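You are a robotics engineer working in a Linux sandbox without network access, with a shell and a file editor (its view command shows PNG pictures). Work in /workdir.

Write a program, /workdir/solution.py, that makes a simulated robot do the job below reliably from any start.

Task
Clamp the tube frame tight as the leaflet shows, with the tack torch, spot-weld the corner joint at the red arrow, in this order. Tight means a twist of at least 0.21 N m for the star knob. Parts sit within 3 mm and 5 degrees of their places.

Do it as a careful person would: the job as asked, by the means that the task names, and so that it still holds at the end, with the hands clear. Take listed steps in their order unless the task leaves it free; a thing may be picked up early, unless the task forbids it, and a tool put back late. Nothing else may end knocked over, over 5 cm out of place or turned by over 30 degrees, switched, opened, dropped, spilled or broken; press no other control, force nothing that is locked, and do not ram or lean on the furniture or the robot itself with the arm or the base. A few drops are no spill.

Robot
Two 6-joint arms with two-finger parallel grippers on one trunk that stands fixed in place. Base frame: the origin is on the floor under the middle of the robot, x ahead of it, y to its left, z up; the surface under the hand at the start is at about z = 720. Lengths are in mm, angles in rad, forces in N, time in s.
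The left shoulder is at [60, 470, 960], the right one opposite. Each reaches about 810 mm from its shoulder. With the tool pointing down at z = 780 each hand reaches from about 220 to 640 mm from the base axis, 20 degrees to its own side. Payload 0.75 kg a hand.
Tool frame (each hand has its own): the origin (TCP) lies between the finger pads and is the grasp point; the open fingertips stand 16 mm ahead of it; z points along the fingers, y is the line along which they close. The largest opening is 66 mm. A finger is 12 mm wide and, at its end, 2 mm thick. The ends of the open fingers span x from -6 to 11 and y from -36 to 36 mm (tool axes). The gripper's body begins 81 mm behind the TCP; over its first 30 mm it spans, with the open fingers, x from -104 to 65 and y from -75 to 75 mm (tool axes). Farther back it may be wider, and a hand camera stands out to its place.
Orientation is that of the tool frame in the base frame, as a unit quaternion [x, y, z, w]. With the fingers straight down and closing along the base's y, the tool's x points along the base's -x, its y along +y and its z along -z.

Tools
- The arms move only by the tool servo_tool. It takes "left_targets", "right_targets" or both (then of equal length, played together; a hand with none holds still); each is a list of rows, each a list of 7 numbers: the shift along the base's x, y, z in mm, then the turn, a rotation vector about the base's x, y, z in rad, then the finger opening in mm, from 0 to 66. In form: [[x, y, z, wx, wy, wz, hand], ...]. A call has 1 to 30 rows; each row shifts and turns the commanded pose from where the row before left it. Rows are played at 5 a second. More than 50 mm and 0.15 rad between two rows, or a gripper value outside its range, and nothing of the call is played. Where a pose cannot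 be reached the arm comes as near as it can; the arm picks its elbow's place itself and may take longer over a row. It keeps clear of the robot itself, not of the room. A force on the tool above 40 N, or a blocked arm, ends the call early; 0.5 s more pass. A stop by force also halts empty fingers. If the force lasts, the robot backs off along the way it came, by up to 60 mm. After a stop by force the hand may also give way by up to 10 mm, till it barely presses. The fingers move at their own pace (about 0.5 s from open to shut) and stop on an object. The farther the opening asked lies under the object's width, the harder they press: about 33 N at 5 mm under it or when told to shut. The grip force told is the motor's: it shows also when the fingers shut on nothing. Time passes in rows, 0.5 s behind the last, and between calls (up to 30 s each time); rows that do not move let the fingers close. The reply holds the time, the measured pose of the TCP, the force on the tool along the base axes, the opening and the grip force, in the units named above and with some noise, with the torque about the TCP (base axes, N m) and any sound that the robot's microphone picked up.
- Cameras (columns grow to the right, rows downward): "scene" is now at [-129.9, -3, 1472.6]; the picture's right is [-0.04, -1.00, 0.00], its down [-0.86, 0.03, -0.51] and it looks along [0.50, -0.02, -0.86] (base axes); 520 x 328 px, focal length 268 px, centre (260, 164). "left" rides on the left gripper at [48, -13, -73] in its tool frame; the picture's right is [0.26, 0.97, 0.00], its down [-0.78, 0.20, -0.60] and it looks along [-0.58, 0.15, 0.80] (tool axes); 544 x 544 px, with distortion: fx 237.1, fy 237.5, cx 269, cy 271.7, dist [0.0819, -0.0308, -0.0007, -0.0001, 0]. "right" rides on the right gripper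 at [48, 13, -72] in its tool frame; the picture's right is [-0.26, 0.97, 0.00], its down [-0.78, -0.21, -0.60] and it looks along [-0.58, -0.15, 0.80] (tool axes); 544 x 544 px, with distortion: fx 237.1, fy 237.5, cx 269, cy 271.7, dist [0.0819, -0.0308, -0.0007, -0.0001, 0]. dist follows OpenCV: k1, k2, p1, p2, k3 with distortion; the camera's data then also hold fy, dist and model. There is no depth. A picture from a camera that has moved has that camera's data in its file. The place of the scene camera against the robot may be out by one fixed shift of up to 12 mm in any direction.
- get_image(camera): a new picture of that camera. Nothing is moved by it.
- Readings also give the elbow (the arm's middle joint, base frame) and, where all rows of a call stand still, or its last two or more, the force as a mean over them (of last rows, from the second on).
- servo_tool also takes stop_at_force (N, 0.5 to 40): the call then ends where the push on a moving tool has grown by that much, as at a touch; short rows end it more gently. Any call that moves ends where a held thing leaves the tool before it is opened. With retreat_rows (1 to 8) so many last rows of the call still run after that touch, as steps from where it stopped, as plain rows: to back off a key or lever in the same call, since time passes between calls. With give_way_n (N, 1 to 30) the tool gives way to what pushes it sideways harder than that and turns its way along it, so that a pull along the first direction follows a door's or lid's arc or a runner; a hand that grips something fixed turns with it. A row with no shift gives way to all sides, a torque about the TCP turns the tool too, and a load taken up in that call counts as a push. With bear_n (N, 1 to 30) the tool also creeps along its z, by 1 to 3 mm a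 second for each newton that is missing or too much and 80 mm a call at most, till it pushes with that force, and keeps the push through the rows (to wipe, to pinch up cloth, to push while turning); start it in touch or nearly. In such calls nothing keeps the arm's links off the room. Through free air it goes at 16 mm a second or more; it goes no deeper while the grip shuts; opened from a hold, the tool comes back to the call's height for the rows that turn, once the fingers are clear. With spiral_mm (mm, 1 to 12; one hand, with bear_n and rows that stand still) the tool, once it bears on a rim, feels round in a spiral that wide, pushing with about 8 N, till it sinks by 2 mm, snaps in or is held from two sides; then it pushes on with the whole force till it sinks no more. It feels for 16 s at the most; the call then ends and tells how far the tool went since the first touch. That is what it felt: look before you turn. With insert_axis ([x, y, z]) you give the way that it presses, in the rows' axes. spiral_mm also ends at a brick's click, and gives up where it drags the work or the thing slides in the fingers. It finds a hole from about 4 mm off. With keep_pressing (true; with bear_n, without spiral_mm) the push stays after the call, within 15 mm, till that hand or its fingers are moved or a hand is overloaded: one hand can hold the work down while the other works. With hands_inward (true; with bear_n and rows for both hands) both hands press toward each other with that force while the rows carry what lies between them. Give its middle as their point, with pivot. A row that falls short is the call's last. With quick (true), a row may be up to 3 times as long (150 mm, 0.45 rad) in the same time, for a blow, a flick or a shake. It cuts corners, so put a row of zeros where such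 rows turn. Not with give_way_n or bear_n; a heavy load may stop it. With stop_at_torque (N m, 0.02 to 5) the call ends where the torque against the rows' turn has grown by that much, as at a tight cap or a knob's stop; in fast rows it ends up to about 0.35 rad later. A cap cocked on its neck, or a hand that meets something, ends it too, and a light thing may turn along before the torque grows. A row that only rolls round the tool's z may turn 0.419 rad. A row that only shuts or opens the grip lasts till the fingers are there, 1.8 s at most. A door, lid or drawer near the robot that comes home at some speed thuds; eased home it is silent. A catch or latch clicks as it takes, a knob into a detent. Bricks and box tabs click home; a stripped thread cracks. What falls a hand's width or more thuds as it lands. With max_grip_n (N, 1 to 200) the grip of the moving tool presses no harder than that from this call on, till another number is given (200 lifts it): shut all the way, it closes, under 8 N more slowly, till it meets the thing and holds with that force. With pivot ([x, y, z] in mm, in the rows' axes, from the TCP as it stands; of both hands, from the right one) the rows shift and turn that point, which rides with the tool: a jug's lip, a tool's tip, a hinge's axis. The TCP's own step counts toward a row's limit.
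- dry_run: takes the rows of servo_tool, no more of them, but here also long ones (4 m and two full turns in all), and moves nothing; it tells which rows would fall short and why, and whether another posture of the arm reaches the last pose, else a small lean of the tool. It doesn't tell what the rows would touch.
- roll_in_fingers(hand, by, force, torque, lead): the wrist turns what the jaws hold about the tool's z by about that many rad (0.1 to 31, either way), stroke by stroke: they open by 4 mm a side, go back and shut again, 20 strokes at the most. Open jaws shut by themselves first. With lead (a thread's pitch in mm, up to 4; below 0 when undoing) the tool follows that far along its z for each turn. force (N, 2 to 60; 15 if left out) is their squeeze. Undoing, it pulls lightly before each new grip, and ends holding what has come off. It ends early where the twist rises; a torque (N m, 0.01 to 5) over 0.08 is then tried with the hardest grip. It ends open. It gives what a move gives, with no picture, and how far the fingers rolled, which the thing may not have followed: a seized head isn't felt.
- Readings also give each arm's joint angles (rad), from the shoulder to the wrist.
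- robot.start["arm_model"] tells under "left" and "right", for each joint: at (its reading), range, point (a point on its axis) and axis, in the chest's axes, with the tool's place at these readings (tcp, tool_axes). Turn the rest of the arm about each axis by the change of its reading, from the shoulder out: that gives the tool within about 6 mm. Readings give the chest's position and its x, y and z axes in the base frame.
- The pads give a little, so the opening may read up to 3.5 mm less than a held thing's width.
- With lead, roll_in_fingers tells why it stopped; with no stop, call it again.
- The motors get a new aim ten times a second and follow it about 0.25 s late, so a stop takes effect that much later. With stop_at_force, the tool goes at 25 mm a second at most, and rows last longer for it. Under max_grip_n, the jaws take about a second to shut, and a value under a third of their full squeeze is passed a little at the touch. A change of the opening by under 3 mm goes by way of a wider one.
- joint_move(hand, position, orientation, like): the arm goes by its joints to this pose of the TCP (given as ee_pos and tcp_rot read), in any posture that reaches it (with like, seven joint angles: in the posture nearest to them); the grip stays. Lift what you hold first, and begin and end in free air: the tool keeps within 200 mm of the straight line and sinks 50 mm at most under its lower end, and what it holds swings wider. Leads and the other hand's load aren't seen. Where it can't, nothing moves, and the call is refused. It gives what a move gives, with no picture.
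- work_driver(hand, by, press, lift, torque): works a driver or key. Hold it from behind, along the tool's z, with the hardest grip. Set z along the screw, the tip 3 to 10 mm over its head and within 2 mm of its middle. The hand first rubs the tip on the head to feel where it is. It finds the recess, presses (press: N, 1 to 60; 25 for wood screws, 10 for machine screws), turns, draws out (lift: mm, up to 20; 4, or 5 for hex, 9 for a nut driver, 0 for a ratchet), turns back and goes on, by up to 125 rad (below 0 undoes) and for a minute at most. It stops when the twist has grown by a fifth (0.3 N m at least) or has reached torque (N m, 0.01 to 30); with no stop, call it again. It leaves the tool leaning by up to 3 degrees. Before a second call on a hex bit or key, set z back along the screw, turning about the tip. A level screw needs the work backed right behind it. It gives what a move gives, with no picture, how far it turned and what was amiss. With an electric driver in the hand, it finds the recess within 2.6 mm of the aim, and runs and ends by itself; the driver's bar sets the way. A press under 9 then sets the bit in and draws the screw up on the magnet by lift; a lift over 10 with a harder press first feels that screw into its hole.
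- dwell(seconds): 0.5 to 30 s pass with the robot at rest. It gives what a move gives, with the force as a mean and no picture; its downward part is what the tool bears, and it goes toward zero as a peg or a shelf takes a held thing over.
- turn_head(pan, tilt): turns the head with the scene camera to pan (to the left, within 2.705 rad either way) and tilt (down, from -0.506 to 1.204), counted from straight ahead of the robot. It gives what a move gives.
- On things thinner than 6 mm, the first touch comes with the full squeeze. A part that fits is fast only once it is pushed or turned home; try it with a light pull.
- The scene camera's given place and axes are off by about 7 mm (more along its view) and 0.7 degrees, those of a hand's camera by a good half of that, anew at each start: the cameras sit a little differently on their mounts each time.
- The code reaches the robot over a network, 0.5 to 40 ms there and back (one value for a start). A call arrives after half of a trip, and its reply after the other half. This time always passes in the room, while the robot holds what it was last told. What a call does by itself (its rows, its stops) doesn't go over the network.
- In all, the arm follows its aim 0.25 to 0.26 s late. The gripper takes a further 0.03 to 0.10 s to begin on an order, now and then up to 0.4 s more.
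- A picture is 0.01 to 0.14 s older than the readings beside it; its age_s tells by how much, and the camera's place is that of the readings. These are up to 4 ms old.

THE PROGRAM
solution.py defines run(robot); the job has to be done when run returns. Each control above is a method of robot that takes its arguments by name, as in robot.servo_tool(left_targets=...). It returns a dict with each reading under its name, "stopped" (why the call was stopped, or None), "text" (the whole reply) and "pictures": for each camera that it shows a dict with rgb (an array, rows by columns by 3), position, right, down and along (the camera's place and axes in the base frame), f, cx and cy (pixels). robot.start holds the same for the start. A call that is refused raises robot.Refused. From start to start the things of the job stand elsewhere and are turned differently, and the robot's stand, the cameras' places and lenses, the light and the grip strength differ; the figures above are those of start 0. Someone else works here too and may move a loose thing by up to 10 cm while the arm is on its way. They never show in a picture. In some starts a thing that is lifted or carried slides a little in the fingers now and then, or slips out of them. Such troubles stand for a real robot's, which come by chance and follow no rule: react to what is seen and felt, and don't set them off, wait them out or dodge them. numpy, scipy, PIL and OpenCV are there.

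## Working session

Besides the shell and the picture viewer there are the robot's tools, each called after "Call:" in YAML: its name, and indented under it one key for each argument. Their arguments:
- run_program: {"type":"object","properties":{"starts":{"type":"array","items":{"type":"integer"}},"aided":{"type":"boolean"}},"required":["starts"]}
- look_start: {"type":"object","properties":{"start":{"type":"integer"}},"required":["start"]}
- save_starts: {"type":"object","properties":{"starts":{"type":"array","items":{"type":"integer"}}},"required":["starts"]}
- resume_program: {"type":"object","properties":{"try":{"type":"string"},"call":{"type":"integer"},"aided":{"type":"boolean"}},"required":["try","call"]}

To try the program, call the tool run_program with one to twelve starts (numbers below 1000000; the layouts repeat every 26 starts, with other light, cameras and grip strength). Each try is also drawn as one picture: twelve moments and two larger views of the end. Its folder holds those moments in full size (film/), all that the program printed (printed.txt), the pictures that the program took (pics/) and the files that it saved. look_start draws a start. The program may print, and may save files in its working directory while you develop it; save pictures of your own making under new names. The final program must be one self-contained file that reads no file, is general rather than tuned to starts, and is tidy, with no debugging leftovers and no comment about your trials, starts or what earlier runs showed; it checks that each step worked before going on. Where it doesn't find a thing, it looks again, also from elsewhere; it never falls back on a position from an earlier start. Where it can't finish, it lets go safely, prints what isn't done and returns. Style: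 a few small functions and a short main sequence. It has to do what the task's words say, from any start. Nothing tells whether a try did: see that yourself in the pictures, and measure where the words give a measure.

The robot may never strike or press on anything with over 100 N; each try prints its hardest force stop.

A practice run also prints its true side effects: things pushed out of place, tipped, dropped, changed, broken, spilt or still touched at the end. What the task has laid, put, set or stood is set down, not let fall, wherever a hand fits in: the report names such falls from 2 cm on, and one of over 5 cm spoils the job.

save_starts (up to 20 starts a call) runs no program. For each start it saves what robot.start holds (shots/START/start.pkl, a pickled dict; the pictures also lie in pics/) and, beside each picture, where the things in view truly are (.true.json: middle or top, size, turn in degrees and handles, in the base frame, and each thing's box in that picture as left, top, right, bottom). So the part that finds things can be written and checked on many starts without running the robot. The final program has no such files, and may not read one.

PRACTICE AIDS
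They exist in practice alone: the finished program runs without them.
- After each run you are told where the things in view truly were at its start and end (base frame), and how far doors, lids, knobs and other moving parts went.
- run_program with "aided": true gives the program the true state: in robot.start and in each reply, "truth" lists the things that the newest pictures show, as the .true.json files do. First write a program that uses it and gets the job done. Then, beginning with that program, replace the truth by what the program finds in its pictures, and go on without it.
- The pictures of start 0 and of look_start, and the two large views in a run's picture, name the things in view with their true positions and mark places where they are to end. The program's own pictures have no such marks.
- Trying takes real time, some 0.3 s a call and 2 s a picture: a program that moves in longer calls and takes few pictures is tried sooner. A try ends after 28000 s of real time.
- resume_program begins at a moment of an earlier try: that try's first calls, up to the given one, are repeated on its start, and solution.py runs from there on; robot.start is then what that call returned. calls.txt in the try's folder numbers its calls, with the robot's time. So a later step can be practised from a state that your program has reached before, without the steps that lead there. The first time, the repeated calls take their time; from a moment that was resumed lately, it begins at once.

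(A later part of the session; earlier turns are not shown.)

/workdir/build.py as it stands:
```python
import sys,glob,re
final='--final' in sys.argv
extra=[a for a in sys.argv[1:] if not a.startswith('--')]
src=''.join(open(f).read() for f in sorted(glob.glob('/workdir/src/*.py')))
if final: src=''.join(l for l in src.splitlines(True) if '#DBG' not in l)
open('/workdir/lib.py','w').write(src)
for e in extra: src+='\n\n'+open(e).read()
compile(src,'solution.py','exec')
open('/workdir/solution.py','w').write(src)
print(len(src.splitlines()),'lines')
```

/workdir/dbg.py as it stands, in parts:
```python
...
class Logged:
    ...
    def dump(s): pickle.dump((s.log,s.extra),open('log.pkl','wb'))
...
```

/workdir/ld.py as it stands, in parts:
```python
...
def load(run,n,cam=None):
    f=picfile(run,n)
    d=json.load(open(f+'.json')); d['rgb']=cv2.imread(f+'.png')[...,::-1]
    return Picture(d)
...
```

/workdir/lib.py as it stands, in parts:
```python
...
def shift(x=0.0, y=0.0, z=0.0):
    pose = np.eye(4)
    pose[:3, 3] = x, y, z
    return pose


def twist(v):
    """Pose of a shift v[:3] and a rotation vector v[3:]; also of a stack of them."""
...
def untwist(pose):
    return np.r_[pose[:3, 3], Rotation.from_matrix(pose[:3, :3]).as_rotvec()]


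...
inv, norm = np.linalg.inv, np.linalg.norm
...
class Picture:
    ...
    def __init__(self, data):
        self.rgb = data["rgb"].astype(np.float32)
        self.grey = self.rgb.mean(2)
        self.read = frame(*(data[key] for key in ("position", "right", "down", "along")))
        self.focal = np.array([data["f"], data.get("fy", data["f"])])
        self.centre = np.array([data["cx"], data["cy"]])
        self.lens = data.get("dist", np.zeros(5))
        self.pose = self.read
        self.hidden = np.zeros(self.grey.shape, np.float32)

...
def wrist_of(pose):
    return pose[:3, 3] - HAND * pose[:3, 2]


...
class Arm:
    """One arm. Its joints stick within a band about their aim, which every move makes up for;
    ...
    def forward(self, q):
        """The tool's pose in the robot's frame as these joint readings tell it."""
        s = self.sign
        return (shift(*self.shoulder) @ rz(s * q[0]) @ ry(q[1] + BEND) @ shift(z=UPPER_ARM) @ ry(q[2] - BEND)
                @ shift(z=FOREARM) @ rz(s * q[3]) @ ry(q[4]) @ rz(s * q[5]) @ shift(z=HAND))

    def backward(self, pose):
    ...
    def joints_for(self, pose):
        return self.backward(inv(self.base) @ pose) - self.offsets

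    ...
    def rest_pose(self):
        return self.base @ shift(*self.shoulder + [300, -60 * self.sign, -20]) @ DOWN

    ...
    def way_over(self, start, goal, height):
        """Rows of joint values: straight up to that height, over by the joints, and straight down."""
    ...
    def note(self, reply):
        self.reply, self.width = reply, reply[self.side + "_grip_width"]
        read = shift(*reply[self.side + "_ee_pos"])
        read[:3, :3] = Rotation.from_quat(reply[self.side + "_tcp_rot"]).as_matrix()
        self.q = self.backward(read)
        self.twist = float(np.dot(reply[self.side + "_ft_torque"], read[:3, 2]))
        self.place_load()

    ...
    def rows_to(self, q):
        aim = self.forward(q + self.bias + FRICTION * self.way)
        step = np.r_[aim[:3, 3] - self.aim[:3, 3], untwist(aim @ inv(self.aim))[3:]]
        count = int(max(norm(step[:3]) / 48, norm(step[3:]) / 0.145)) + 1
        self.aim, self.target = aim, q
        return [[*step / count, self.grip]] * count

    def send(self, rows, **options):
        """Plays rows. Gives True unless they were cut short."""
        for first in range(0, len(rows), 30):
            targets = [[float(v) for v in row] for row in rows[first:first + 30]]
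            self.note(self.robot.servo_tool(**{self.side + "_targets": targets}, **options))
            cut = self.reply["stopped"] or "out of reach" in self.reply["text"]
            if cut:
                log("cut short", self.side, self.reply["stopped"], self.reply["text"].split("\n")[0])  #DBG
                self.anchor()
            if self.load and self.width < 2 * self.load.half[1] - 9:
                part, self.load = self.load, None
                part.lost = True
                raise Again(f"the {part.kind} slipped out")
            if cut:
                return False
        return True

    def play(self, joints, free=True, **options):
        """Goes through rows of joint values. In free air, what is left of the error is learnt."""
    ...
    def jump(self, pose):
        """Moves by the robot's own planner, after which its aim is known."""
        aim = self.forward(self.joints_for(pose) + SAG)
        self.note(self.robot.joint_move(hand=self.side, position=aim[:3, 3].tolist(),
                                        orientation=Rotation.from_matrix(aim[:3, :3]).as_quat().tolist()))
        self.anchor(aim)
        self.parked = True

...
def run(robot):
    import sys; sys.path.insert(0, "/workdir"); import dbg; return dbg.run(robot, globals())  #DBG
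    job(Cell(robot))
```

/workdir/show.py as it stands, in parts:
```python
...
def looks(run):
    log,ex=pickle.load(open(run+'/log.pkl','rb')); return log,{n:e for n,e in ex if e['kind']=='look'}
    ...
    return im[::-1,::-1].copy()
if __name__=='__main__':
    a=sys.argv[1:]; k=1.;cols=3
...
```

```bash
cd /workdir; grep -v calib runs/012_start0/dbg.txt | cut -c1-200 | head -42
```

```text
[4 4s] survey [('lon', 14, 211, -2, 179, 1.0), ('lon', 5, 264, -2, 4, 1.0), ('cla', -31, 511, -7, 15, 1.0), ('cro', 197, 447, -2, 83, 1.0), ('cro', -59, 322, -2, 4, 1.0), ('cro', 120, 334, -2, 180, 1.
[49 90s] LEG long tube [-90.   0.] from [ 14. 211.  -2.] left s 0.0 lean -10.0 cost [4.94 2.91 1.94] True
[53 102s] refind long tube 0.97 (293, 283, 8, 8, array([ 0. , -0.1,  0. ,  0. ,  1.3])) [ 1.59  0.05 -0.   -0.    0.    0.03] T-err [-1.51 -0.59 -0.  ] yaw -0.5 tilt 0/0.0
[56 105s] refind long tube 0.88 (156, 138, 8, 8, array([0. , 0.3, 0. , 0. , 0. ])) [ 0.04  0.01 -0.    0.    0.    0.13] T-err [-1.55 -0.59 -0.  ] yaw -0.4 tilt 0/0.0
[59 108s] gripped 19.3 [ 0.7  -0.58  0.18] 32.4
[61 110s] watch 0.83 (111, 92, 8, 8, array([-0.1,  0. ,  0. ,  0.4,  0. ])) [ 0.73 -0.01 -0.01 -0.   -0.31 -0.  ] T-err [-0.22  0.69  0.07] yaw -0.3 tilt 1/0.8
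[63 115s] watch 0.91 (113, 103, 8, 8, array([0. , 0. , 0. , 1.2, 0. ])) [-0.77  0.   -1.3  -0.   -0.65 -0.02] T-err [-0.07 -1.36 -1.95] yaw -0.5 tilt 2/1.5
[65 117s] watch 0.95 (113, 107, 8, 8, array([0. , 0. , 0. , 1.1, 0. ])) [-0.71  0.   -1.25 -0.   -0.62 -0.03] T-err [-0.06 -1.01 -1.8 ] yaw -0.2 tilt 2/1.5
[65 117s] steer [ 0.67  0.59  0.65  0.66 -0.36  0.19]
[67 120s] watch 1.0 (112, 112, 8, 8, array([0., 0., 0., 1., 0.])) [-0.55  0.   -1.25 -0.   -1.4  -0.02] T-err [-0.29 -0.81 -1.33] yaw -0.2 tilt 1/0.7
[67 120s] seated? [-0.71  0.63 -2.77 -0.72 -0.22  0.12]
[71 125s] check 0.6 (182, 182, 0, 0, array([0. , 0. , 0. , 0.5, 0. ])) T-err [-0.23  0.   -1.63] yaw -0.2 tilt 0/1.2
[71 125s] seated? [ 0.23  0.68 -4.86  0.17 -0.23  1.59]
[71 125s] AGAIN the long tube has not stayed in its seat
[74 132s] survey [('lon', 5, 264, -2, 4, 1.0), ('cla', -31, 511, -7, 15, 1.0), ('cro', 197, 447, -2, 83, 1.0), ('cro', -59, 322, -2, 4, 1.0), ('cro', 120, 334, -2, 180, 1.0), ('sho', 198, -190, -2, 25
[74 132s] LEG long tube [-90.   0.] from [-90.   0.   8.] right s 0.0 lean -10.0 cost [3.38 2.1  1.2 ] True
[76 139s] refind long tube 1.0 (302, 302, 8, 8, array([ 0. , -0.4,  0. ,  0. ,  1.5])) [-3.42 -0.1  -1.1  -0.   -0.75  0.43] T-err [-0.14 -3.4  -2.8 ] yaw 0.3 tilt 0/1.9
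[79 142s] refind long tube 0.99 (158, 157, 8, 8, array([ 0. , -0.3,  0. , -0. ,  0. ])) [-0.49 -0.24 -0.29  0.    0.19  0.02] T-err [ 0.11 -3.87 -3.11] yaw 0.3 tilt 0/1.7
[88 150s] gripped 19.3 [-0.62 -0.08 -1.79] 33.4
[90 152s] watch 0.0 (99, 85, 8, 0, array([0. , 1.2, 0. , 0. , 0. ])) [-0.   -0.15 -0.06  0.   -0.05 -0.54] T-err [ 0.78 -6.38 -3.7 ] yaw -0.8 tilt 4/1.5
[90 152s] watch 0.95 (97, 92, 8, 8, array([-0. ,  0.5,  0. ,  0.1,  0. ])) [15.89  0.01  0.94 -0.   -2.84  0.31] T-err [ 0.43  9.5  -2.45] yaw 0.0 tilt 4/3.9
[92 154s] watch 0.95 (120, 114, 8, 8, array([-0. ,  0.5,  0. ,  0.1, -0.2])) [ 1.41 -0.   -0.04 -0.   -0.11  0.02] T-err [ 0.48 11.19 -3.  ] yaw -0.5 tilt 1/0.9
[94 155s] watch 0.12 (122, 120, 8, 1, array([ 0. ,  0.5,  0. , -0. , -0.2])) [-0.26 -0.   -0.22  0.   -0.09  0.01] T-err [ 0.4   9.57 -3.31] yaw -0.4 tilt 2/1.1
[94 155s] watch 0.95 (125, 119, 8, 8, array([-0. ,  0.3,  0. ,  0. , -0.4])) [ 7.73  0.06  0.09 -0.   -0.57  0.14] T-err [ 0.4  17.56 -2.86] yaw -0.2 tilt 2/1.6
[94 155s] steer [ 3.97 -0.75  2.85  3.97 -2.04  3.64]
[96 156s] watch 0.97 (125, 121, 8, 8, array([ 0. ,  0.3,  0. , -0.1, -0.4])) [-0.72 -0.   -0.08  0.    0.03 -0.  ] T-err [ 0.01 16.48 -3.09] yaw -0.2 tilt 2/1.5
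[96 156s] steer [-0.23 -0.55 -0.95 -0.24 -1.52 -0.81]
[98 158s] watch 0.95 (126, 120, 8, 8, array([-0. ,  0.2,  0. ,  0.2, -0.5])) [ 3.42  0.    0.31 -0.   -0.21  0.02] T-err [ 0.17 20.55 -1.85] yaw -0.2 tilt 2/1.9
[98 158s] steer [ 3.96 -1.73  0.11  3.95 -2.68  2.42]
[100 158s] watch 0.95 (126, 120, 8, 8, array([-0.1,  0.2,  0. ,  0.2, -0.5])) [ 4.62  0.    0.45 -0.   -0.26  0.02] T-err [ 0.82 22.17 -2.43] yaw -0.2 tilt 1/1.3
[100 158s] steer [-0.58  0.75 -0.92 -0.58 -0.34 -1.51]
[102 162s] watch 0.0 (125, 118, 8, 0, array([ 0. ,  0.1,  0. , -0. , -0.9])) [-0.01  0.   -0.17  0.    0.62 -0.01] T-err [ 0.02 17.   -3.41] yaw 0.4 tilt 1/0.5
[102 162s] watch 0.0 (125, 119, 8, 0, array([ 0. ,  0.3,  0. , -0. , -0.7])) [-0.07  0.04 -0.1   0.    0.68 -0.03] T-err [-0.02 16.94 -3.34] yaw 0.4 tilt 1/0.6
[102 162s] seated? [-0.29 -2.17  2.13 -0.31  0.18  4.31]
[105 165s] watch 0.94 (124, 117, 8, 8, array([-0.1,  0.1,  0. ,  0.3, -0.9])) [ 5.62  0.01  0.33 -0.    0.39  0.01] T-err [ 0.49 23.34 -1.71] yaw -0.3 tilt 1/1.3
[105 165s] steer [ 0.72 -1.82  5.02  0.71 -3.22  3.94]
[107 167s] watch 0.94 (124, 116, 8, 8, array([-0.1,  0. ,  0. ,  0.3, -0.9])) [ 6.34  0.01  0.41 -0.    0.4   0.02] T-err [ 0.46 23.85 -2.11] yaw 0.2 tilt 1/1.4
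[107 167s] steer [ 1.23 -3.05  3.03  1.22 -1.91  3.09]
[109 168s] watch 0.95 (125, 119, 8, 8, array([-0. ,  0.1,  0. ,  0.1, -0.9])) [ 2.89  0.    0.07 -0.    0.53  0.  ] T-err [ 0.27 20.36 -1.81] yaw 0.1 tilt 1/1.4
[109 168s] steer [-3.36 -1.56 -0.38 -3.37 -1.   -0.66]
[111 169s] watch 0.94 (127, 119, 8, 8, array([-0.1, -0.1,  0. ,  0.4, -1. ])) [ 7.48  0.01  0.5  -0.    0.31  0.02] T-err [ 0.4  24.98 -1.08] yaw 0.2 tilt 1/1.8
[111 169s] steer [ 3.35  0.09 -1.08  3.35  1.09  1.16]
```

```bash
cd /workdir && grep -v calib runs/012_start17/dbg.txt | sed 's/array//; s/ \+/ /g' | cut -c1-170 | sed -n 2,26p; python3 show.py -1,3 12:0 71 90 98 
```

```text
[49 90s] LEG long tube [-90. 0.] from [ 3. 226. -2.] left s 25.0 lean -28.0 cost [5.61 0.35 2.19] True
[54 104s] refind long tube 1.0 (313, 313, 8, 8, ([-0. , 0.1, 0. , 0.3, 1.4])) [ 0. 0.81 -0. 0. 0. 0.07] T-err [0.91 0.24 0. ] yaw -0.2 tilt 0/0.0
[57 108s] refind long tube 1.0 (150, 150, 8, 8, ([0. , 0.5, 0. , 0.5, 0. ])) [-0.03 0.16 -0. -0. 0. 0.02] T-err [ 0.92 0.08 -0. ] yaw -0.2 tilt 0/0.0
[60 111s] gripped 19.2 [-0.59 0.49 -0.09] 33.1
[62 112s] watch 1.0 (118, 118, 8, 8, ([-0. , 0.1, 0. , 1.1, 0. ])) [ 0.03 -0.45 -0.01 -0. 0.1 0.05] T-err [0.27 0.26 0.2 ] yaw -0.3 tilt 0/0.1
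[66 130s] watch 1.0 (119, 119, 8, 8, ([-0. , -0. , 0. , 0.7, 0. ])) [ 0.87 0.02 -0.36 -0.01 0.04 0. ] T-err [ 0.27 -0.39 -0.32] yaw -0.3 tilt 1/1.2
[68 131s] watch 0.99 (118, 117, 8, 8, ([-0. , -0. , 0. , 0.6, 0. ])) [ 0.49 0.02 -0.41 -0.01 -0.08 -0. ] T-err [ 0.23 0.07 -0.24] yaw 0.1 tilt 1/1.1
[68 131s] steer [ 0.91 0.44 -4.01 0.9 1.2 -2.01]
[70 132s] watch 0.99 (118, 117, 8, 8, ([-0. , -0. , 0. , 0.6, 0. ])) [ 0.39 0.02 -0.44 -0.01 -0.12 -0. ] T-err [ 0.09 -0.07 0.03] yaw 0.0 tilt 1/1.2
[70 132s] steer [ 0.82 0.85 -6.49 0.82 0.92 -5. ]
[72 133s] watch 1.0 (118, 118, 8, 8, ([-0. , -0. , 0. , 0.6, 0. ])) [ 0.47 0.02 -0.42 -0.01 -0.1 -0. ] T-err [ 0.48 -0.51 -0.23] yaw -0.0 tilt 2/1.6
[72 133s] steer [-0.79 1.57 -1.45 -0.8 1.48 -2.64]
[74 134s] watch 0.98 (118, 116, 8, 8, ([-0. , -0. , 0. , 0.6, 0. ])) [ 0.49 0.02 -0.42 -0.01 -0.09 -0. ] T-err [ 0.24 -0.27 0.01] yaw -0.0 tilt 2/1.7
[74 134s] steer [-0.56 1.88 -1.18 -0.57 1.67 -2.42]
[76 135s] watch 1.0 (119, 119, 8, 8, ([-0. , -0. , 0. , 0.6, 0. ])) [ 0.55 0.02 -0.44 -0.01 -0.09 -0. ] T-err [-0.04 0.13 -0.27] yaw 0.3 tilt 1/0.9
[76 135s] steer [ 1.96 0.09 -2.49 1.94 2.04 0.46]
[78 136s] watch 1.0 (119, 119, 8, 8, ([-0. , -0. , 0. , 0.6, 0. ])) [ 0.58 0.02 -0.43 -0.01 -0.08 -0. ] T-err [ 0.31 -0.17 -0.49] yaw 0.2 tilt 1/1.5
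[78 136s] steer [-0.55 0.27 2.81 -0.55 1.12 2.58]
[80 139s] watch 0.99 (118, 117, 8, 8, ([-0. , -0.1, 0. , 0.7, 0. ])) [-0.05 0.02 -0.52 -0.01 -0.16 0. ] T-err [ 0.72 -0.67 -0.77] yaw -0.0 tilt 1/0.6
[80 139s] seated? [-1.76 -0.72 4.74 -1.77 -0.79 1.73]
[83 142s] watch 1.0 (118, 118, 8, 8, ([-0. , -0. , 0. , 0.7, 0. ])) [ 0.05 0.02 -0.51 -0.01 -0.07 0. ] T-err [ 0.3 -0.88 -0.62] yaw 0.1 tilt 2/2.2
[83 142s] steer [-1.38 -2.71 5.48 -1.4 -2.05 1.62]
[85 143s] watch 1.0 (118, 118, 8, 8, ([-0. , -0.1, 0. , 0.7, 0. ])) [ 0.11 0.02 -0.54 -0.01 -0.07 0.01] T-err [ 0.59 -0.2 -0.23] yaw 0.1 tilt 2/2.1
[85 143s] steer [-0.64 -1.98 3.59 -0.66 -1.37 0.34]
[87 144s] watch 0.99 (118, 117, 8, 8, ([-0. , -0.1, 0. , 0.7, 0. ])) [ 0.05 0.02 -0.53 -0.01 -0.08 0.01] T-err [ 0.6 -1.08 -0.76] yaw 0.2 tilt 1/1.2
```

View /workdir/tmp/a.png

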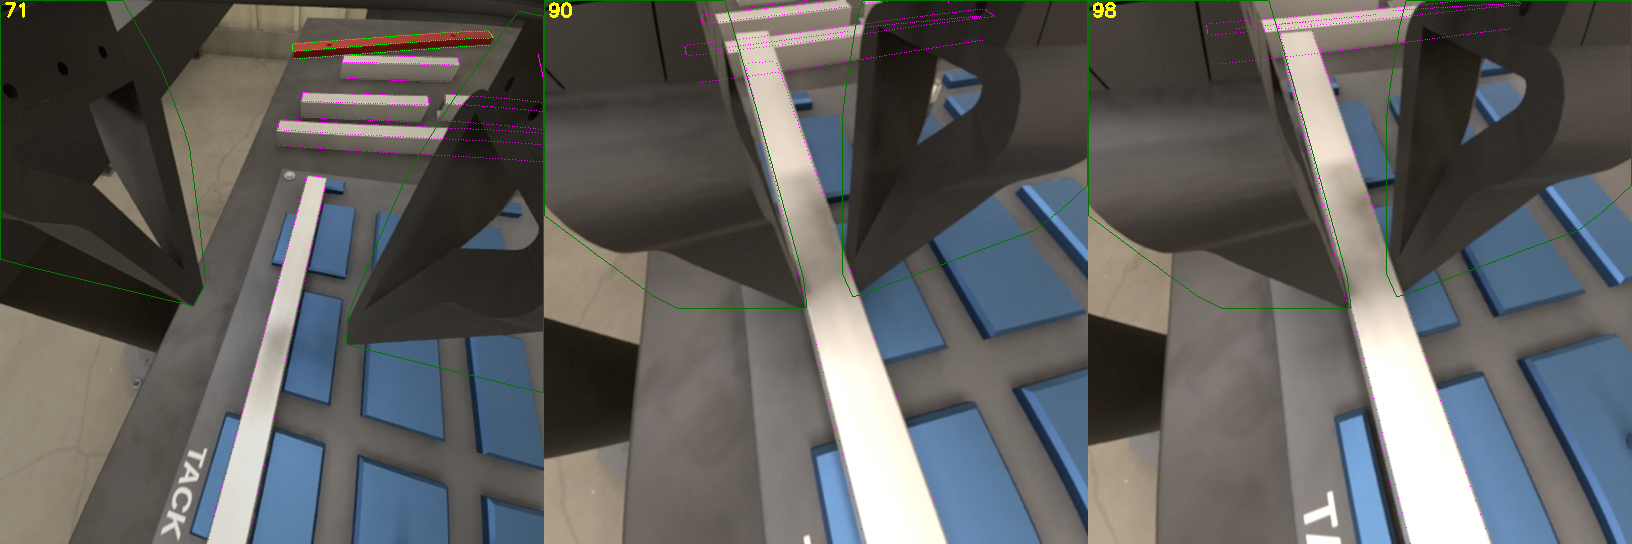

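```bash
cd /workdir && grep -v calib runs/012_start17/dbg.txt | grep -E "seated|steer|cut|tight" | cut -c1-100 | tail -18; python3 - <<'EOF'
import sys; sys.path.insert(0,'/workdir')
from show import *
log,L=looks('/workdir/runs/012_start17')
J=np.array([515,-110,732])
for l in log:
    if l[1]=='get_image' and 66<=l[0]<=104:
        t=min((t for t in l[3]['truth'] if t['name']=='long tube'),key=lambda t:norm(np.array(t['centre'])-J-[-90,0,10]))
        print(l[0],np.array(t['centre'])-J,t['yaw'],np.array(t['foot_top_z'])-732,L[l[0]]['tool'][:3,3],np.array(l[3].get('left_ft_force',[0])))
EOF
```

```text
[89 145s] steer [ 1.78  0.86 -1.61  1.77  1.86  0.42]
[91 146s] steer [-1.54 -1.9   3.52 -1.54 -1.71  2.72]
[93 147s] steer [-1.59 -2.5   2.04 -1.59 -2.11  0.48]
[95 149s] steer [ 2.38  4.91 -6.92  2.38  4.02 -6.17]
[97 150s] steer [ 1.29  0.59 -4.57  1.28  2.61 -3.67]
[99 153s] seated? [-1.7   1.25  8.78 -1.75 -0.91  3.62]
[102 156s] steer [-5.16  2.04 15.17 -5.23 -0.58  9.13]
[104 157s] steer [-1.45  1.54 -0.38 -1.46  0.75 -0.99]
[106 158s] steer [ 1.28 -0.04 -3.62  1.27  0.76 -2.08]
[108 159s] steer [ 1.79  1.36 -3.18  1.78  1.56 -0.24]
[110 161s] steer [ 1.19  0.88 -3.88  1.19  0.6  -2.8 ]
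[112 162s] steer [ 1.62 -0.36 -5.09  1.61  0.62 -4.28]
[114 163s] steer [ 0.77 -0.61 -2.95  0.76  1.52 -2.1 ]
[116 166s] seated? [-2.64 -0.83  6.64 -2.66 -0.65  3.04]
[119 169s] steer [-1.29 -2.59 10.49 -1.31 -2.84  6.68]
[121 170s] steer [ 0.43 -2.27  0.98  0.43 -1.26  0.93]
[123 172s] steer [ 0.22 -0.24 -1.56  0.22  0.48 -0.33]
[125 175s] seated? [ 2.15 -1.18  3.76  2.07  0.6  -3.  ]
66 [-92.   0.  42.] -90.0 [30. 55.] [-91.99  34.34  56.14] [0]
68 [-91.  -3.  24.] -90.0 [11. 37.] [-91.17  32.18  38.24] [0]
70 [-91.  -3.  21.] -90.0 [ 8. 35.] [-91.36  32.19  35.45] [0]
72 [-92.  -4.  25.] -90.0 [11. 40.] [-91.92  30.78  38.89] [0]
74 [-92.  -4.  25.] -90.0 [11. 40.] [-92.13  31.    39.12] [0]
76 [-91.  -2.  26.] -90.0 [14. 39.] [-91.6   33.15  40.34] [0]
78 [-91.  -4.  30.] -90.0 [16. 44.] [-91.17  30.95  43.75] [0]
80 [-90.  -1.  14.] -90.0 [ 2. 26.] [-89.73  33.87  28.08] [0]
83 [-88.  -4.  31.] -90.0 [15. 47.] [-88.29  30.94  44.29] [0]
85 [-89.  -4.  29.] -90.0 [14. 45.] [-88.98  31.53  42.78] [0]
87 [-92.  -1.  27.] -90.0 [13. 40.] [-91.83  33.5   40.77] [0]
89 [-92.  -1.  27.] -90.0 [14. 40.] [-91.73  33.57  40.74] [0]
91 [-89.  -5.  31.] -90.0 [16. 45.] [-88.8   30.43  44.22] [0]
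93 [-88.  -5.  29.] -90.0 [14. 44.] [-88.44  30.47  42.27] [0]
95 [-95.  -1.  21.] -90.0 [ 7. 34.] [-94.5   34.09  34.54] [0]
97 [-92.  -2.  23.] -90.0 [10. 37.] [-92.1   32.95  37.02] [0]
99 [-91.  -3.  16.] -91.0 [ 5. 27.] [-90.62  32.24  30.61] [0]
102 [-91.  -9.  39.] -91.0 [24. 55.] [-91.12  25.88  52.54] [0]
104 [-92.  -6.  26.] -90.0 [13. 39.] [-91.58  28.98  40.17] [0]
```

```bash
cd /workdir && cat > tmp/ctl.py <<'EOF'
import sys; sys.path.insert(0,'/workdir')
from show import *
def replay(run,side):
    log,L=looks(run)
    class R: pass
    r=R(); r.start=pickle.load(open(f"/workdir/shots/{int(run.split('start')[1])%26}/start.pkl",'rb'))
    a=Arm(r,side); aim=None; out=[]
    for n,name,kw,rep in log:
        rows=[]
        if name=='joint_move' and kw['hand']==side:
            aim=shift(*kw['position']); aim[:3,:3]=Rotation.from_quat(kw['orientation']).as_matrix()
        elif name=='servo_tool' and side+'_targets' in kw:
            for row in kw[side+'_targets']:
                aim=aim.copy(); aim[:3,3]+=row[:3]; aim[:3,:3]=Rotation.from_rotvec(row[3:6]).as_matrix()@aim[:3,:3]; rows.append(a.backward(aim))
        else: continue
        a.note(rep); out.append((n,rows,a.backward(aim),a.q.copy(),rep,norm(wrist_of(aim)-a.shoulder)))
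    return a,out
if __name__=='__main__':
    a,out=replay(glob.glob('/workdir/runs/'+sys.argv[1])[0],sys.argv[2]); np.set_printoptions(precision=1)
    pq=pa=None
    for n,rows,aim,q,rep,d in out:
        if int(sys.argv[3])<=n<=int(sys.argv[4]): print(n,len(rows),'d',round(d),'daim',(aim-pa)*1000,'dq',(q-pq)*1000,'q-aim',(q-aim)*1000,rep['stopped'] or '')
        pq,pa=q,aim
    print(q.round(2))
EOF
python3 tmp/ctl.py 012_start17 left 62 103
```

```text
63 30 d 544 daim [  36.   -45.6 -444.5  470.1  467.  1481.9] dq [  35.7  -88.8 -429.   463.6  472.6 1481.9] q-aim [-0.8  8.  18.  -3.3 -2.3 -1.6] 
64 30 d 591 daim [  52.6  260.4 -467.4  389.2  194.5 2543.5] dq [  53.6  256.4 -459.1  384.3  192.2 2540.1] q-aim [ 0.1  4.1 26.3 -8.2 -4.5 -5. ] 
65 16 d 579 daim [   9.1  163.3  155.4  134.3 -293.8  273.6] dq [   8.4  163.5  139.5  135.7 -284.8  278.2] q-aim [-0.5  4.4 10.4 -6.9  4.6 -0.4] 
67 3 d 582 daim [  1.1  38.8 -35.    7.7 -18.4  -4.2] dq [  0.6  42.7 -22.2  10.1 -19.9  -4. ] q-aim [-1.1  8.3 23.2 -4.5  3.1 -0.2] 
69 3 d 581 daim [  0.1 -43.7  16.7   2.4  -5.7  -4.3] dq [  0.7   1.5   6.9   1.6 -11.3  -7.2] q-aim [-0.5 53.4 13.4 -5.3 -2.4 -3.1] 
71 2 d 581 daim [-0.8 -7.2  0.3  2.6  4.3  1. ] dq [ 0.5 -5.1  0.5  7.1  0.7 -2.2] q-aim [ 0.8 55.5 13.6 -0.8 -6.  -6.3] 
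73 2 d 581 daim [-0.9 -3.3  0.8 -2.9  2.7  2.7] dq [ 0.  -1.9  3.2  0.5 -1.2 -0.7] q-aim [ 1.7 56.9 16.   2.6 -9.9 -9.7] 
75 2 d 582 daim [ -0.8  -0.9 -15.   -8.7  12.4   9.7] dq [ -0.   -2.3  -3.7 -16.4  12.6  19.7] q-aim [ 2.5 55.6 27.3 -5.1 -9.8  0.3] 
77 3 d 582 daim [ -0.9  39.2  -1.6   8.4  -4.9 -11.3] dq [-0.6 -2.7 -3.7  8.8 -0.4 -8.3] q-aim [ 2.9 13.7 25.3 -4.7 -5.3  3.2] 
79 13 d 583 daim [  0.6  41.9 -16.4 -17.2  -7.9   1.7] dq [ -1.6  29.7 -10.   -9.1  -9.7  -7.2] q-aim [ 0.7  1.5 31.6  3.3 -7.1 -5.7] 
81 7 d 580 daim [ -6.1 -96.9  35.2  19.8  16.   -6.7] dq [ -4.7 -32.1  -6.9   5.6  31.5   4.1] q-aim [  2.2  66.3 -10.5 -10.9   8.4   5.1] 
82 3 d 580 daim [  3.6  44.9   7.7   7.5 -34.   -7. ] dq [  2.4  -1.   25.6  10.5 -37.9 -10.5] q-aim [ 0.9 20.4  7.4 -7.9  4.4  1.6] 
84 2 d 580 daim [ 2.2  3.5 -1.2 -8.   7.4 10.1] dq [ 0.5  0.4  3.9  0.8 -1.6 -2.5] q-aim [ -0.8  17.3  12.4   1.   -4.6 -11. ] 
86 2 d 581 daim [ 1.8  5.1 -8.2 -4.9 17.7  7.9] dq [ 1.5  1.2  0.7 -6.  15.8 13.8] q-aim [-1.  13.4 21.3 -0.1 -6.5 -5.1] 
88 2 d 580 daim [  0.4   3.    5.6   0.3 -11.2  -4.1] dq [ 0.3  0.9 -2.4 -3.2  1.4  1.2] q-aim [-1.  11.3 13.2 -3.7  6.1  0.2] 
90 2 d 581 daim [  0.1   3.2 -16.7   2.3  -4.3  -4.5] dq [  0.3   6.3 -22.1  -3.4   1.2  -0.7] q-aim [-0.9 14.4  7.7 -9.4 11.7  4.1] 
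92 2 d 580 daim [ 0.  -2.2 13.3  5.8 -5.9 -4.7] dq [ -0.2   0.3   6.8   1.  -10.4  -4.4] q-aim [ -1.1  17.    1.2 -14.2   7.2   4.4] 
94 3 d 578 daim [ -0.1 -41.6  20.7   9.6   1.8  -6.9] dq [  0.4  -2.2  30.8  20.6  -7.1 -14.3] q-aim [-0.6 56.4 11.2 -3.2 -1.8 -3.1] 
96 3 d 581 daim [  0.3  38.5 -29.  -10.4   6.3  16.3] dq [  0.2  -1.3  -6.8 -10.7  -1.   14.4] q-aim [-0.8 16.6 33.4 -3.5 -9.1 -5. ] 
98 13 d 583 daim [  4.8  36.9 -24.5 -23.    7.8   2.6] dq [  3.5  22.8 -28.2 -20.8   6.3   0.5] q-aim [ -2.1   2.4  29.8  -1.4 -10.6  -7.1] 
100 8 d 584 daim [  1.6 -83.8  -5.3   6.1  34.8  16.1] dq [  3.7 -35.3 -10.   -0.4  32.3  22.4] q-aim [ -0.1  51.   25.1  -8.  -13.2  -0.8] 
101 3 d 583 daim [ -3.8  58.9   3.    8.3 -23.1 -16.8] dq [ -2.7   5.6   3.3  18.4 -16.1 -24.4] q-aim [ 1.1 -2.3 25.4  2.1 -6.1 -8.4] 
103 2 d 583 daim [-2.  13.9 -0.4 -7.4  0.1  9.3] dq [  1.   15.6   6.  -10.7  -9.7  10.3] q-aim [  4.   -0.6  31.8  -1.2 -15.9  -7.4] 
[0.9 1.1 0.8 0.4 0.9 2.2]
```

```bash
cd /workdir && cat > tmp/ctl2.py <<'EOF'
import sys; sys.path.insert(0,'/workdir'); sys.path.insert(0,'/workdir/tmp')
from ctl import *
def jac(a,q):
    p=a.forward(q); Jm=[]
    for j in range(6):
        d=np.zeros(6); d[j]=1e-5; p2=a.forward(q+d); Jm.append(np.r_[(p2-p)[:3,3]/1000,untwist(p2@inv(p))[3:]]/1e-5)
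    return np.array(Jm).T
def tau(a,q,rep): return jac(a,q).T@np.r_[rep[a.side+'_ft_force'],rep[a.side+'_ft_torque']]
if __name__=='__main__':
    a,out=replay(glob.glob('/workdir/runs/'+sys.argv[1])[0],sys.argv[2])
    for n,rows,aim,q,rep,d in out:
        if int(sys.argv[3])<=n<=int(sys.argv[4]): print(n,'q-aim',((q-aim)*1000).round(1),'tau',tau(a,q,rep))
EOF
python3 tmp/ctl2.py 012_start17 left 62 103; python3 - <<'EOF'
import pickle
log,ex=pickle.load(open('/workdir/runs/012_start17/log.pkl','rb'))
print([l for l in log if l[0]==71][0][3]['text'][:900])
EOF
```

```text
63 q-aim [-0.8  8.  18.  -3.3 -2.3 -1.6] tau [-0.82  2.47  6.19 -0.16  3.96 -0.05]
64 q-aim [ 0.1  4.1 26.3 -8.2 -4.5 -5. ] tau [ 1.28  2.45  4.36 -0.24  3.78 -0.05]
65 q-aim [-0.5  4.4 10.4 -6.9  4.6 -0.4] tau [-1.   -2.77 -2.37  0.09 -0.94 -0.02]
67 q-aim [-1.1  8.3 23.2 -4.5  3.1 -0.2] tau [ 1.71  1.81  5.18 -0.37  4.62 -0.04]
69 q-aim [-0.5 53.4 13.4 -5.3 -2.4 -3.1] tau [-2.88 -0.1  -4.92 -0.19 -4.81 -0.06]
71 q-aim [ 0.8 55.5 13.6 -0.8 -6.  -6.3] tau [-2.35  0.86 -4.49 -0.12 -5.03 -0.03]
73 q-aim [ 1.7 56.9 16.   2.6 -9.9 -9.7] tau [-0.74  1.81 -2.06 -0.05 -3.06  0.03]
75 q-aim [ 2.5 55.6 27.3 -5.1 -9.8  0.3] tau [-0.06  4.87  2.5  -0.63  0.06 -0.06]
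77 q-aim [ 2.9 13.7 25.3 -4.7 -5.3  3.2] tau [ 1.88  3.66  6.02 -0.49  4.24 -0.03]
79 q-aim [ 0.7  1.5 31.6  3.3 -7.1 -5.7] tau [ 1.96  2.53  6.63 -0.18  5.38  0.11]
81 q-aim [  2.2  66.3 -10.5 -10.9   8.4   5.1] tau [-1.5   0.6  -4.58  0.07 -5.18 -0.01]
82 q-aim [ 0.9 20.4  7.4 -7.9  4.4  1.6] tau [ 0.5   0.48  0.93 -0.08  0.92  0.  ]
84 q-aim [ -0.8  17.3  12.4   1.   -4.6 -11. ] tau [-1.3  -2.   -2.79  0.08 -1.75 -0.01]
86 q-aim [-1.  13.4 21.3 -0.1 -6.5 -5.1] tau [ 1.73  3.17  5.53 -0.42  3.93 -0.01]
88 q-aim [-1.  11.3 13.2 -3.7  6.1  0.2] tau [ 2.31  2.8   5.99 -0.29  4.72  0.03]
90 q-aim [-0.9 14.4  7.7 -9.4 11.7  4.1] tau [ 1.43  3.03  6.06 -0.46  4.79  0.03]
92 q-aim [ -1.1  17.    1.2 -14.2   7.2   4.4] tau [-0.84 -2.43 -2.87  0.12 -1.59 -0.07]
94 q-aim [-0.6 56.4 11.2 -3.2 -1.8 -3.1] tau [-1.7   1.28 -3.47 -0.08 -3.98 -0.01]
96 q-aim [-0.8 16.6 33.4 -3.5 -9.1 -5. ] tau [ 0.71  3.52  4.47 -0.44  2.74  0.05]
98 q-aim [ -2.1   2.4  29.8  -1.4 -10.6  -7.1] tau [ 0.68  2.35  6.18 -0.47  4.91  0.02]
100 q-aim [ -0.1  51.   25.1  -8.  -13.2  -0.8] tau [-1.55  2.92 -0.89 -0.42 -2.44  0.  ]
101 q-aim [ 1.1 -2.3 25.4  2.1 -6.1 -8.4] tau [ 0.21 -2.23 -1.92  0.23 -0.67 -0.06]
103 q-aim [  4.   -0.6  31.8  -1.2 -15.9  -7.4] tau [ 1.32  0.96  2.97 -0.01  2.56  0.06]
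t: 132.9
left_ee_pos: [428.6, -74.5, 774.6]
left_tcp_rot: [-0.666, 0.696, -0.182, -0.196]
left_ft_force: [19.6, -22.7, -9.9]
left_ft_torque: [0.04, -0.12, 0.04]
left_grip_width: 19.2
left_gripper_force: 33.2
left_joint angles: [0.867, 1.105, 0.0, 0.792, 0.476, 0.89, 2.157]
left_elbow: [251.1, 245.0, 1042.2]
right_ee_pos: [364.0, -529.5, 948.1]
right_tcp_rot: [0.016, 1.0, 0.0, 0.019]
right_ft_force: [-0.4, -0.6, 0.1]
right_ft_torque: [0.02, 0.0, -0.02]
right_grip_width: 65.9
right_gripper_force: 0.0
right_joint angles: [-0.197, -0.11, 0.0, 2.082, 0.007, 1.133, -0.169]
right_elbow: [86.0, -475.2, 1265.1]
left joints allow a turn about the tool's z of: [5.236, -0.873]
chest position: [0.0, 0.1, 960.1]
chest axes: [[1.0, 0.0, 0.0], [0.0, 1.0, 0.0], [0.0, 0.0, 1.0]]
head pan, tilt: [-0.175, 0.962]
```

```bash
cd /workdir && cat > exp/e5.py <<'EOF'
def job(cell):
    a = cell.left
    for arm in cell.arms: arm.jump(arm.rest_pose())
    rng = np.random.default_rng(0)
    P = shift(428, -74, 830); P[:3, :3] = Rotation.from_quat([-0.666, 0.696, -0.182, -0.196]).as_matrix()
    a.play(a.way_over(a.pose, P, 900))
    out = []
    for variant in ("plain", "shoulder", "roll", "shoulder2"):
        for k in range(22):
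            goal = P @ twist(rng.normal(size=6) * [2, 2, 2, .006, .006, .006])
            q = a.joints_for(goal)
            turned = np.where(abs(q - a.farthest) > 0.0012, np.sign(q - a.farthest), a.way)
            a.farthest = np.where(turned * (q - a.farthest) > 0, q, a.farthest)
            flip, a.way = turned[1] != a.way[1], turned
            rows = a.rows_to(a.target) if flip else []
            rows += a.rows_to(q)
            d = np.zeros(6)
            if variant == "shoulder": d[1] = -a.way[1] * 0.010
            if variant == "shoulder2": d[1] = -a.way[1] * 0.025
            if variant == "roll": d[5] = -a.way[5] * 0.04
            for _ in range(2):
                rows += a.rows_to(q + d) + a.rows_to(q)
            a.send(rows + [[0] * 6 + [66]])
            out.append((variant, a.way.copy(), a.q - a.backward(a.aim), a.q - q, untwist(inv(goal) @ a.pose)))
    import pickle; pickle.dump(out, open("out.pkl", "wb"))
EOF
python3 build.py exp/e5.py
```

```text
1176 lines
```

Call:
run_program:
  starts: [17]

```text
start 17: the program ran to its end; ended at 172 s after 91 calls; force stops 0; side effects: none; picture: runs/013_start17/film.png
truly, at the start (base frame, mm): long tube middle [517.0, 115.0, 730.0], turned -8.0 degrees; long tube middle [520.0, 181.0, 730.0], turned 0.0 degrees; cross tube middle [445.0, 225.0, 730.0], turned 0.0 degrees; cross tube middle [666.0, 231.0, 730.0], turned -7.0 degrees; cross tube middle [460.0, 273.0, 730.0], turned 0.0 degrees; cross tube middle [635.0, 275.0, 730.0], turned 0.0 degrees; short tube middle [418.0, -358.0, 730.0], turned -29.0 degrees; short tube middle [422.0, -439.0, 730.0], turned -176.0 degrees; short tube middle [532.0, -330.0, 730.0], turned -10.0 degrees; short tube middle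 [542.0, -387.0, 730.0], turned -9.0 degrees; short tube middle [694.0, -353.0, 730.0], turned -71.0 degrees; short tube middle [641.0, -459.0, 730.0], turned 73.0 degrees; clamp bar middle [616.0, 379.0, 725.0], turned 165.0 degrees; star knob middle [492.0, -624.0, 730.0], turned -93.0 degrees; tack torch middle [547.0, -530.0, 800.0], turned 180.0 degrees; frame jig middle [515.0, -110.0, 746.0], turned -90.0 degrees
truly, at the end (base frame, mm): long tube middle [517.0, 115.0, 730.0], turned -8.0 degrees; long tube middle [520.0, 181.0, 730.0], turned 0.0 degrees; cross tube middle [445.0, 225.0, 730.0], turned 0.0 degrees; cross tube middle [666.0, 231.0, 730.0], turned -7.0 degrees; cross tube middle [460.0, 273.0, 730.0], turned 0.0 degrees; cross tube middle [635.0, 275.0, 730.0], turned 0.0 degrees; short tube middle [418.0, -358.0, 730.0], turned -29.0 degrees; short tube middle [422.0, -439.0, 730.0], turned -176.0 degrees; short tube middle [532.0, -330.0, 730.0], turned -10.0 degrees; short tube middle [542.0, -387.0, 730.0], turned -9.0 degrees; short tube middle [694.0, -353.0, 730.0], turned -71.0 degrees; short tube middle [641.0, -459.0, 730.0], turned 73.0 degrees; clamp bar middle [616.0, 379.0, 725.0], turned 165.0 degrees; star knob middle [700.0, -601.0, 730.0], turned 47.0 degrees; star knob middle [492.0, -624.0, 730.0], turned -93.0 degrees; tack torch middle [547.0, -530.0, 800.0], turned 180.0 degrees
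real 69 s
```

```bash
cd /workdir && cat > tmp/an5.py <<'EOF'
import pickle,numpy as np,glob,sys
np.set_printoptions(precision=1,suppress=True,linewidth=200)
out=pickle.load(open(sorted(glob.glob('/workdir/runs/*/out.pkl'))[-1],'rb'))
for v in dict.fromkeys(o[0] for o in out):
    o=[x for x in out if x[0]==v][2:]; w,e,t,c=(np.array([x[i] for x in o]) for i in (1,2,3,4))
    print(v,'target err mean',t.mean(0)*1e3,'sd',t.std(0)*1e3,'cart sd',c.std(0)*[1,1,1,1e3,1e3,1e3])
    print('   q-aim by way',[(round(float(e[w[:,j]>0,j].mean()*1e3),1),round(float(e[w[:,j]<0,j].mean()*1e3),1)) for j in range(6)])
EOF
python3 tmp/an5.py
```

```text
plain target err mean [ 0.4  2.8  3.8 -1.  -0.9 -1.7] sd [1.2 5.9 9.5 2.5 5.4 3.9] cart sd [1.7 0.9 1.9 3.1 3.5 3.2]
   q-aim by way [(-1.6, 2.1), (3.5, 50.9), (3.9, 21.6), (-3.2, 2.1), (-7.4, 5.0), (-4.8, -0.1)]
shoulder target err mean [ 0.2  3.   4.3 -0.9 -2.  -2.7] sd [1.3 4.9 5.9 2.9 6.2 4. ] cart sd [2.4 1.1 2.7 5.  5.3 4. ]
   q-aim by way [(-1.1, 1.2), (5.6, 50.7), (12.4, 16.3), (-2.1, 1.0), (-1.4, -3.4), (-4.6, -1.8)]
roll target err mean [-0.4  3.5  2.9 -1.9 -0.4 -1.6] sd [1.1 3.6 5.7 2.6 4.7 4. ] cart sd [1.6 0.7 1.8 2.4 2.9 3.9]
   q-aim by way [(-1.5, 0.7), (6.7, 49.6), (9.1, 16.7), (-2.1, -1.3), (-1.8, -0.2), (-5.8, 2.1)]
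shoulder2 target err mean [-0.7  5.1  0.1 -0.4  2.5 -2.1] sd [1.3 5.2 5.2 3.5 3.6 4.3] cart sd [2.5 0.8 2.6 4.1 4.3 2.6]
   q-aim by way [(-1.8, 0.7), (6.3, 52.7), (6.8, 13.6), (-0.1, -1.5), (0.3, 2.9), (-1.9, -3.1)]
```

```bash
cd /workdir && ls runs | tail -3 && cat > tmp/an5b.py <<'EOF'
import sys; sys.path.insert(0,'/workdir'); sys.path.insert(0,'/workdir/tmp')
from ctl import *
a,out=replay('/workdir/runs/013_start17','left'); np.set_printoptions(precision=1)
pq=pa=None
for n,rows,aim,q,rep,d in out[:26]:
    if n>4: print(n,'daim',(aim-pa)*1000,'dq',(q-pq)*1000,'q-aim',(q-aim)*1000)
    pq,pa=q,aim
EOF
python3 tmp/an5b.py; sed -n 1,200p exp/e2.py
```

```text
012_start0
012_start17
013_start17
5 daim [  1.5 -41.4  -5.4   6.5  14.3   5. ] dq [ 1.6 -2.1 -2.9  1.9  5.6  5.9] q-aim [ -2.7  44.7  24.4  -2.3 -13.8  -5.2]
6 daim [-14.2 -18.4  57.1   9.6 -30.6 -26.9] dq [ -8.5 -12.3  42.8   9.  -17.9 -25.1] q-aim [ 3.  50.7 10.  -2.9 -1.1 -3.4]
7 daim [ 17.4  41.9 -22.1 -20.8  -8.7  24.5] dq [ 11.4   1.2 -25.4 -17.6  -1.4  24.6] q-aim [-3.1 10.   6.7  0.3  6.2 -3.3]
8 daim [ -9.9  16.4 -37.2  11.5  38.5  -1.1] dq [ -3.4  10.  -20.9   8.6  20.   -0.5] q-aim [  3.5   3.7  22.9  -2.6 -12.2  -2.7]
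9 daim [ -2.5 -52.4  51.    5.7 -38.5 -20.2] dq [ -3.3  -0.7  27.8   3.1 -19.9 -12.7] q-aim [ 2.6 55.3 -0.3 -5.2  6.5  4.9]
10 daim [  9.3  46.2 -26.1 -20.7  11.7  14.4] dq [  5.8  -2.7   8.6 -14.5  -8.2   6.4] q-aim [ -0.9   6.5  34.4   0.9 -13.4  -3.2]
11 daim [ -0.3   0.2  -4.8  26.4   3.2 -18.9] dq [ -0.6  -0.1 -14.8  23.9   9.5 -16.5] q-aim [-1.1  6.2 24.4 -1.6 -7.1 -0.8]
12 daim [  2.8   8.7 -21.3 -13.2  19.8  24.8] dq [  0.9  10.4 -31.7  -7.9  24.4  15.4] q-aim [ -3.    7.9  14.    3.7  -2.4 -10.2]
13 daim [ -8.1 -53.4  50.3  -6.8 -31.7  -0.3] dq [ -4.6  -9.3  40.5  -6.5 -23.2   6.2] q-aim [ 0.6 52.   4.2  3.9  6.1 -3.7]
14 daim [ -4.3  64.3 -55.2  14.4  25.2 -10.5] dq [ -1.4  16.3 -39.7   2.1  14.1  -3.5] q-aim [ 3.5  4.  19.7 -8.3 -4.9  3.3]
15 daim [ 10.7 -43.8  -2.7   1.   14.    7.7] dq [  5.6  -0.3 -18.7   5.2  21.6   3.3] q-aim [-1.6 47.5  3.6 -4.1  2.6 -1.1]
16 daim [ -6.4  57.  -30.1 -14.    9.5   5.8] dq [-4.1  7.5  0.2 -4.  -4.6 -2.1] q-aim [  0.7  -2.   34.    5.8 -11.4  -8.9]
17 daim [  7.4 -80.4  89.3  11.4 -45.2  -6.7] dq [  5.4 -27.   60.4   1.6 -29.    3.6] q-aim [-1.3 51.4  5.1 -4.   4.8  1.4]
18 daim [ -6.3  -2.   10.2 -11.4 -14.4 -17.3] dq [ -2.6  -4.2   9.9  -6.2 -15.8 -20.6] q-aim [ 2.4 49.3  4.8  1.2  3.4 -1.9]
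19 daim [ -1.2  -2.3 -13.8  17.6  18.4  -2.9] dq [-2.1 -0.3 -6.  14.7 11.6 -3.3] q-aim [ 1.4 51.3 12.7 -1.7 -3.3 -2.2]
20 daim [ -7.   53.8 -37.4   0.6  24.8   6.8] dq [ -4.4   2.6 -24.3  -1.6  20.   13.8] q-aim [ 4.   0.1 25.8 -3.9 -8.1  4.8]
21 daim [  6.5  20.7 -29.4 -14.7  10.6  13.3] dq [  2.   17.5 -17.7  -7.1  -0.8   1.9] q-aim [ -0.5  -3.1  37.5   3.7 -19.4  -6.6]
22 daim [ -1.  -80.   94.2  13.8 -52.7 -23.5] dq [ -0.8 -24.7  61.4   7.9 -28.8 -19.1] q-aim [-0.3 52.2  4.8 -2.2  4.5 -2.2]
23 daim [  5.3  70.7 -72.3 -11.7  24.4  18.3] dq [  3.6  20.8 -53.9 -12.5  16.7  16. ] q-aim [-2.   2.3 23.2 -3.1 -3.2 -4.4]
24 daim [  0.5 -45.3  15.3   6.6  16.4  11.7] dq [-0.1 -2.8  3.8 11.  13.2  2.5] q-aim [ -2.6  44.8  11.8   1.3  -6.4 -13.6]
25 daim [ -9.  -11.3  24.5  -5.5 -15.4 -19.4] dq [-6.7 -1.3  3.4 -3.9  0.2 -5.4] q-aim [-0.2 54.9 -9.3  2.8  9.2  0.4]
26 daim [ 11.2 -12.1  26.   10.9 -34.2  -8. ] dq [ 10.   -9.2  37.1   3.5 -37.2  -5.2] q-aim [-1.4 57.8  1.8 -4.6  6.2  3.1]
27 daim [-9.  -5.6 20.7  3.  -4.8 -6.8] dq [ -7.4  -5.   19.    7.5  -6.2 -10.4] q-aim [ 0.2 58.4  0.1 -0.1  4.8 -0.5]
import sys; sys.path.insert(0,'/workdir')
from dbg import Logged
np.set_printoptions(precision=1,suppress=True,linewidth=200)
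def run(robot):
    robot=Logged(robot)
    try:
        a=Arm(robot,'left')
        aim=shift(420,30,860)@rz(-45*DEG)@DOWN
        a.note(robot.joint_move(hand='left',position=aim[:3,3].tolist(),orientation=Rotation.from_matrix(aim[:3,:3]).as_quat().tolist()))
        a.aim=aim; c=a.backward(aim); c0=c.copy()
        def to(c,rest=0):
            aim=a.forward(c); row=[*(aim[:3, 3] - a.aim[:3, 3]), *untwist(aim @ inv(a.aim))[3:], 66.]; a.aim=aim
            a.note(robot.servo_tool(left_targets=[[float(v) for v in row]]+[[0.]*6+[66.]]*rest))
            print('cmd',(c-c0)*1000,'q',(a.q-c0)*1000,'F',np.array(a.reply['left_ft_force']))
        print('zero rows')
        for i in range(6): to(c)
        for j,step,n in ((4,2,10),(2,3,10),(1,6,10),(0,1.5,8)):
            print('joint',j)
            for sgn,m in ((1,n),(-1,n+n//2)):
                for i in range(m):
                    c=c.copy(); c[j]+=sgn*step/1000; to(c)
    finally:
        robot.dump()
```

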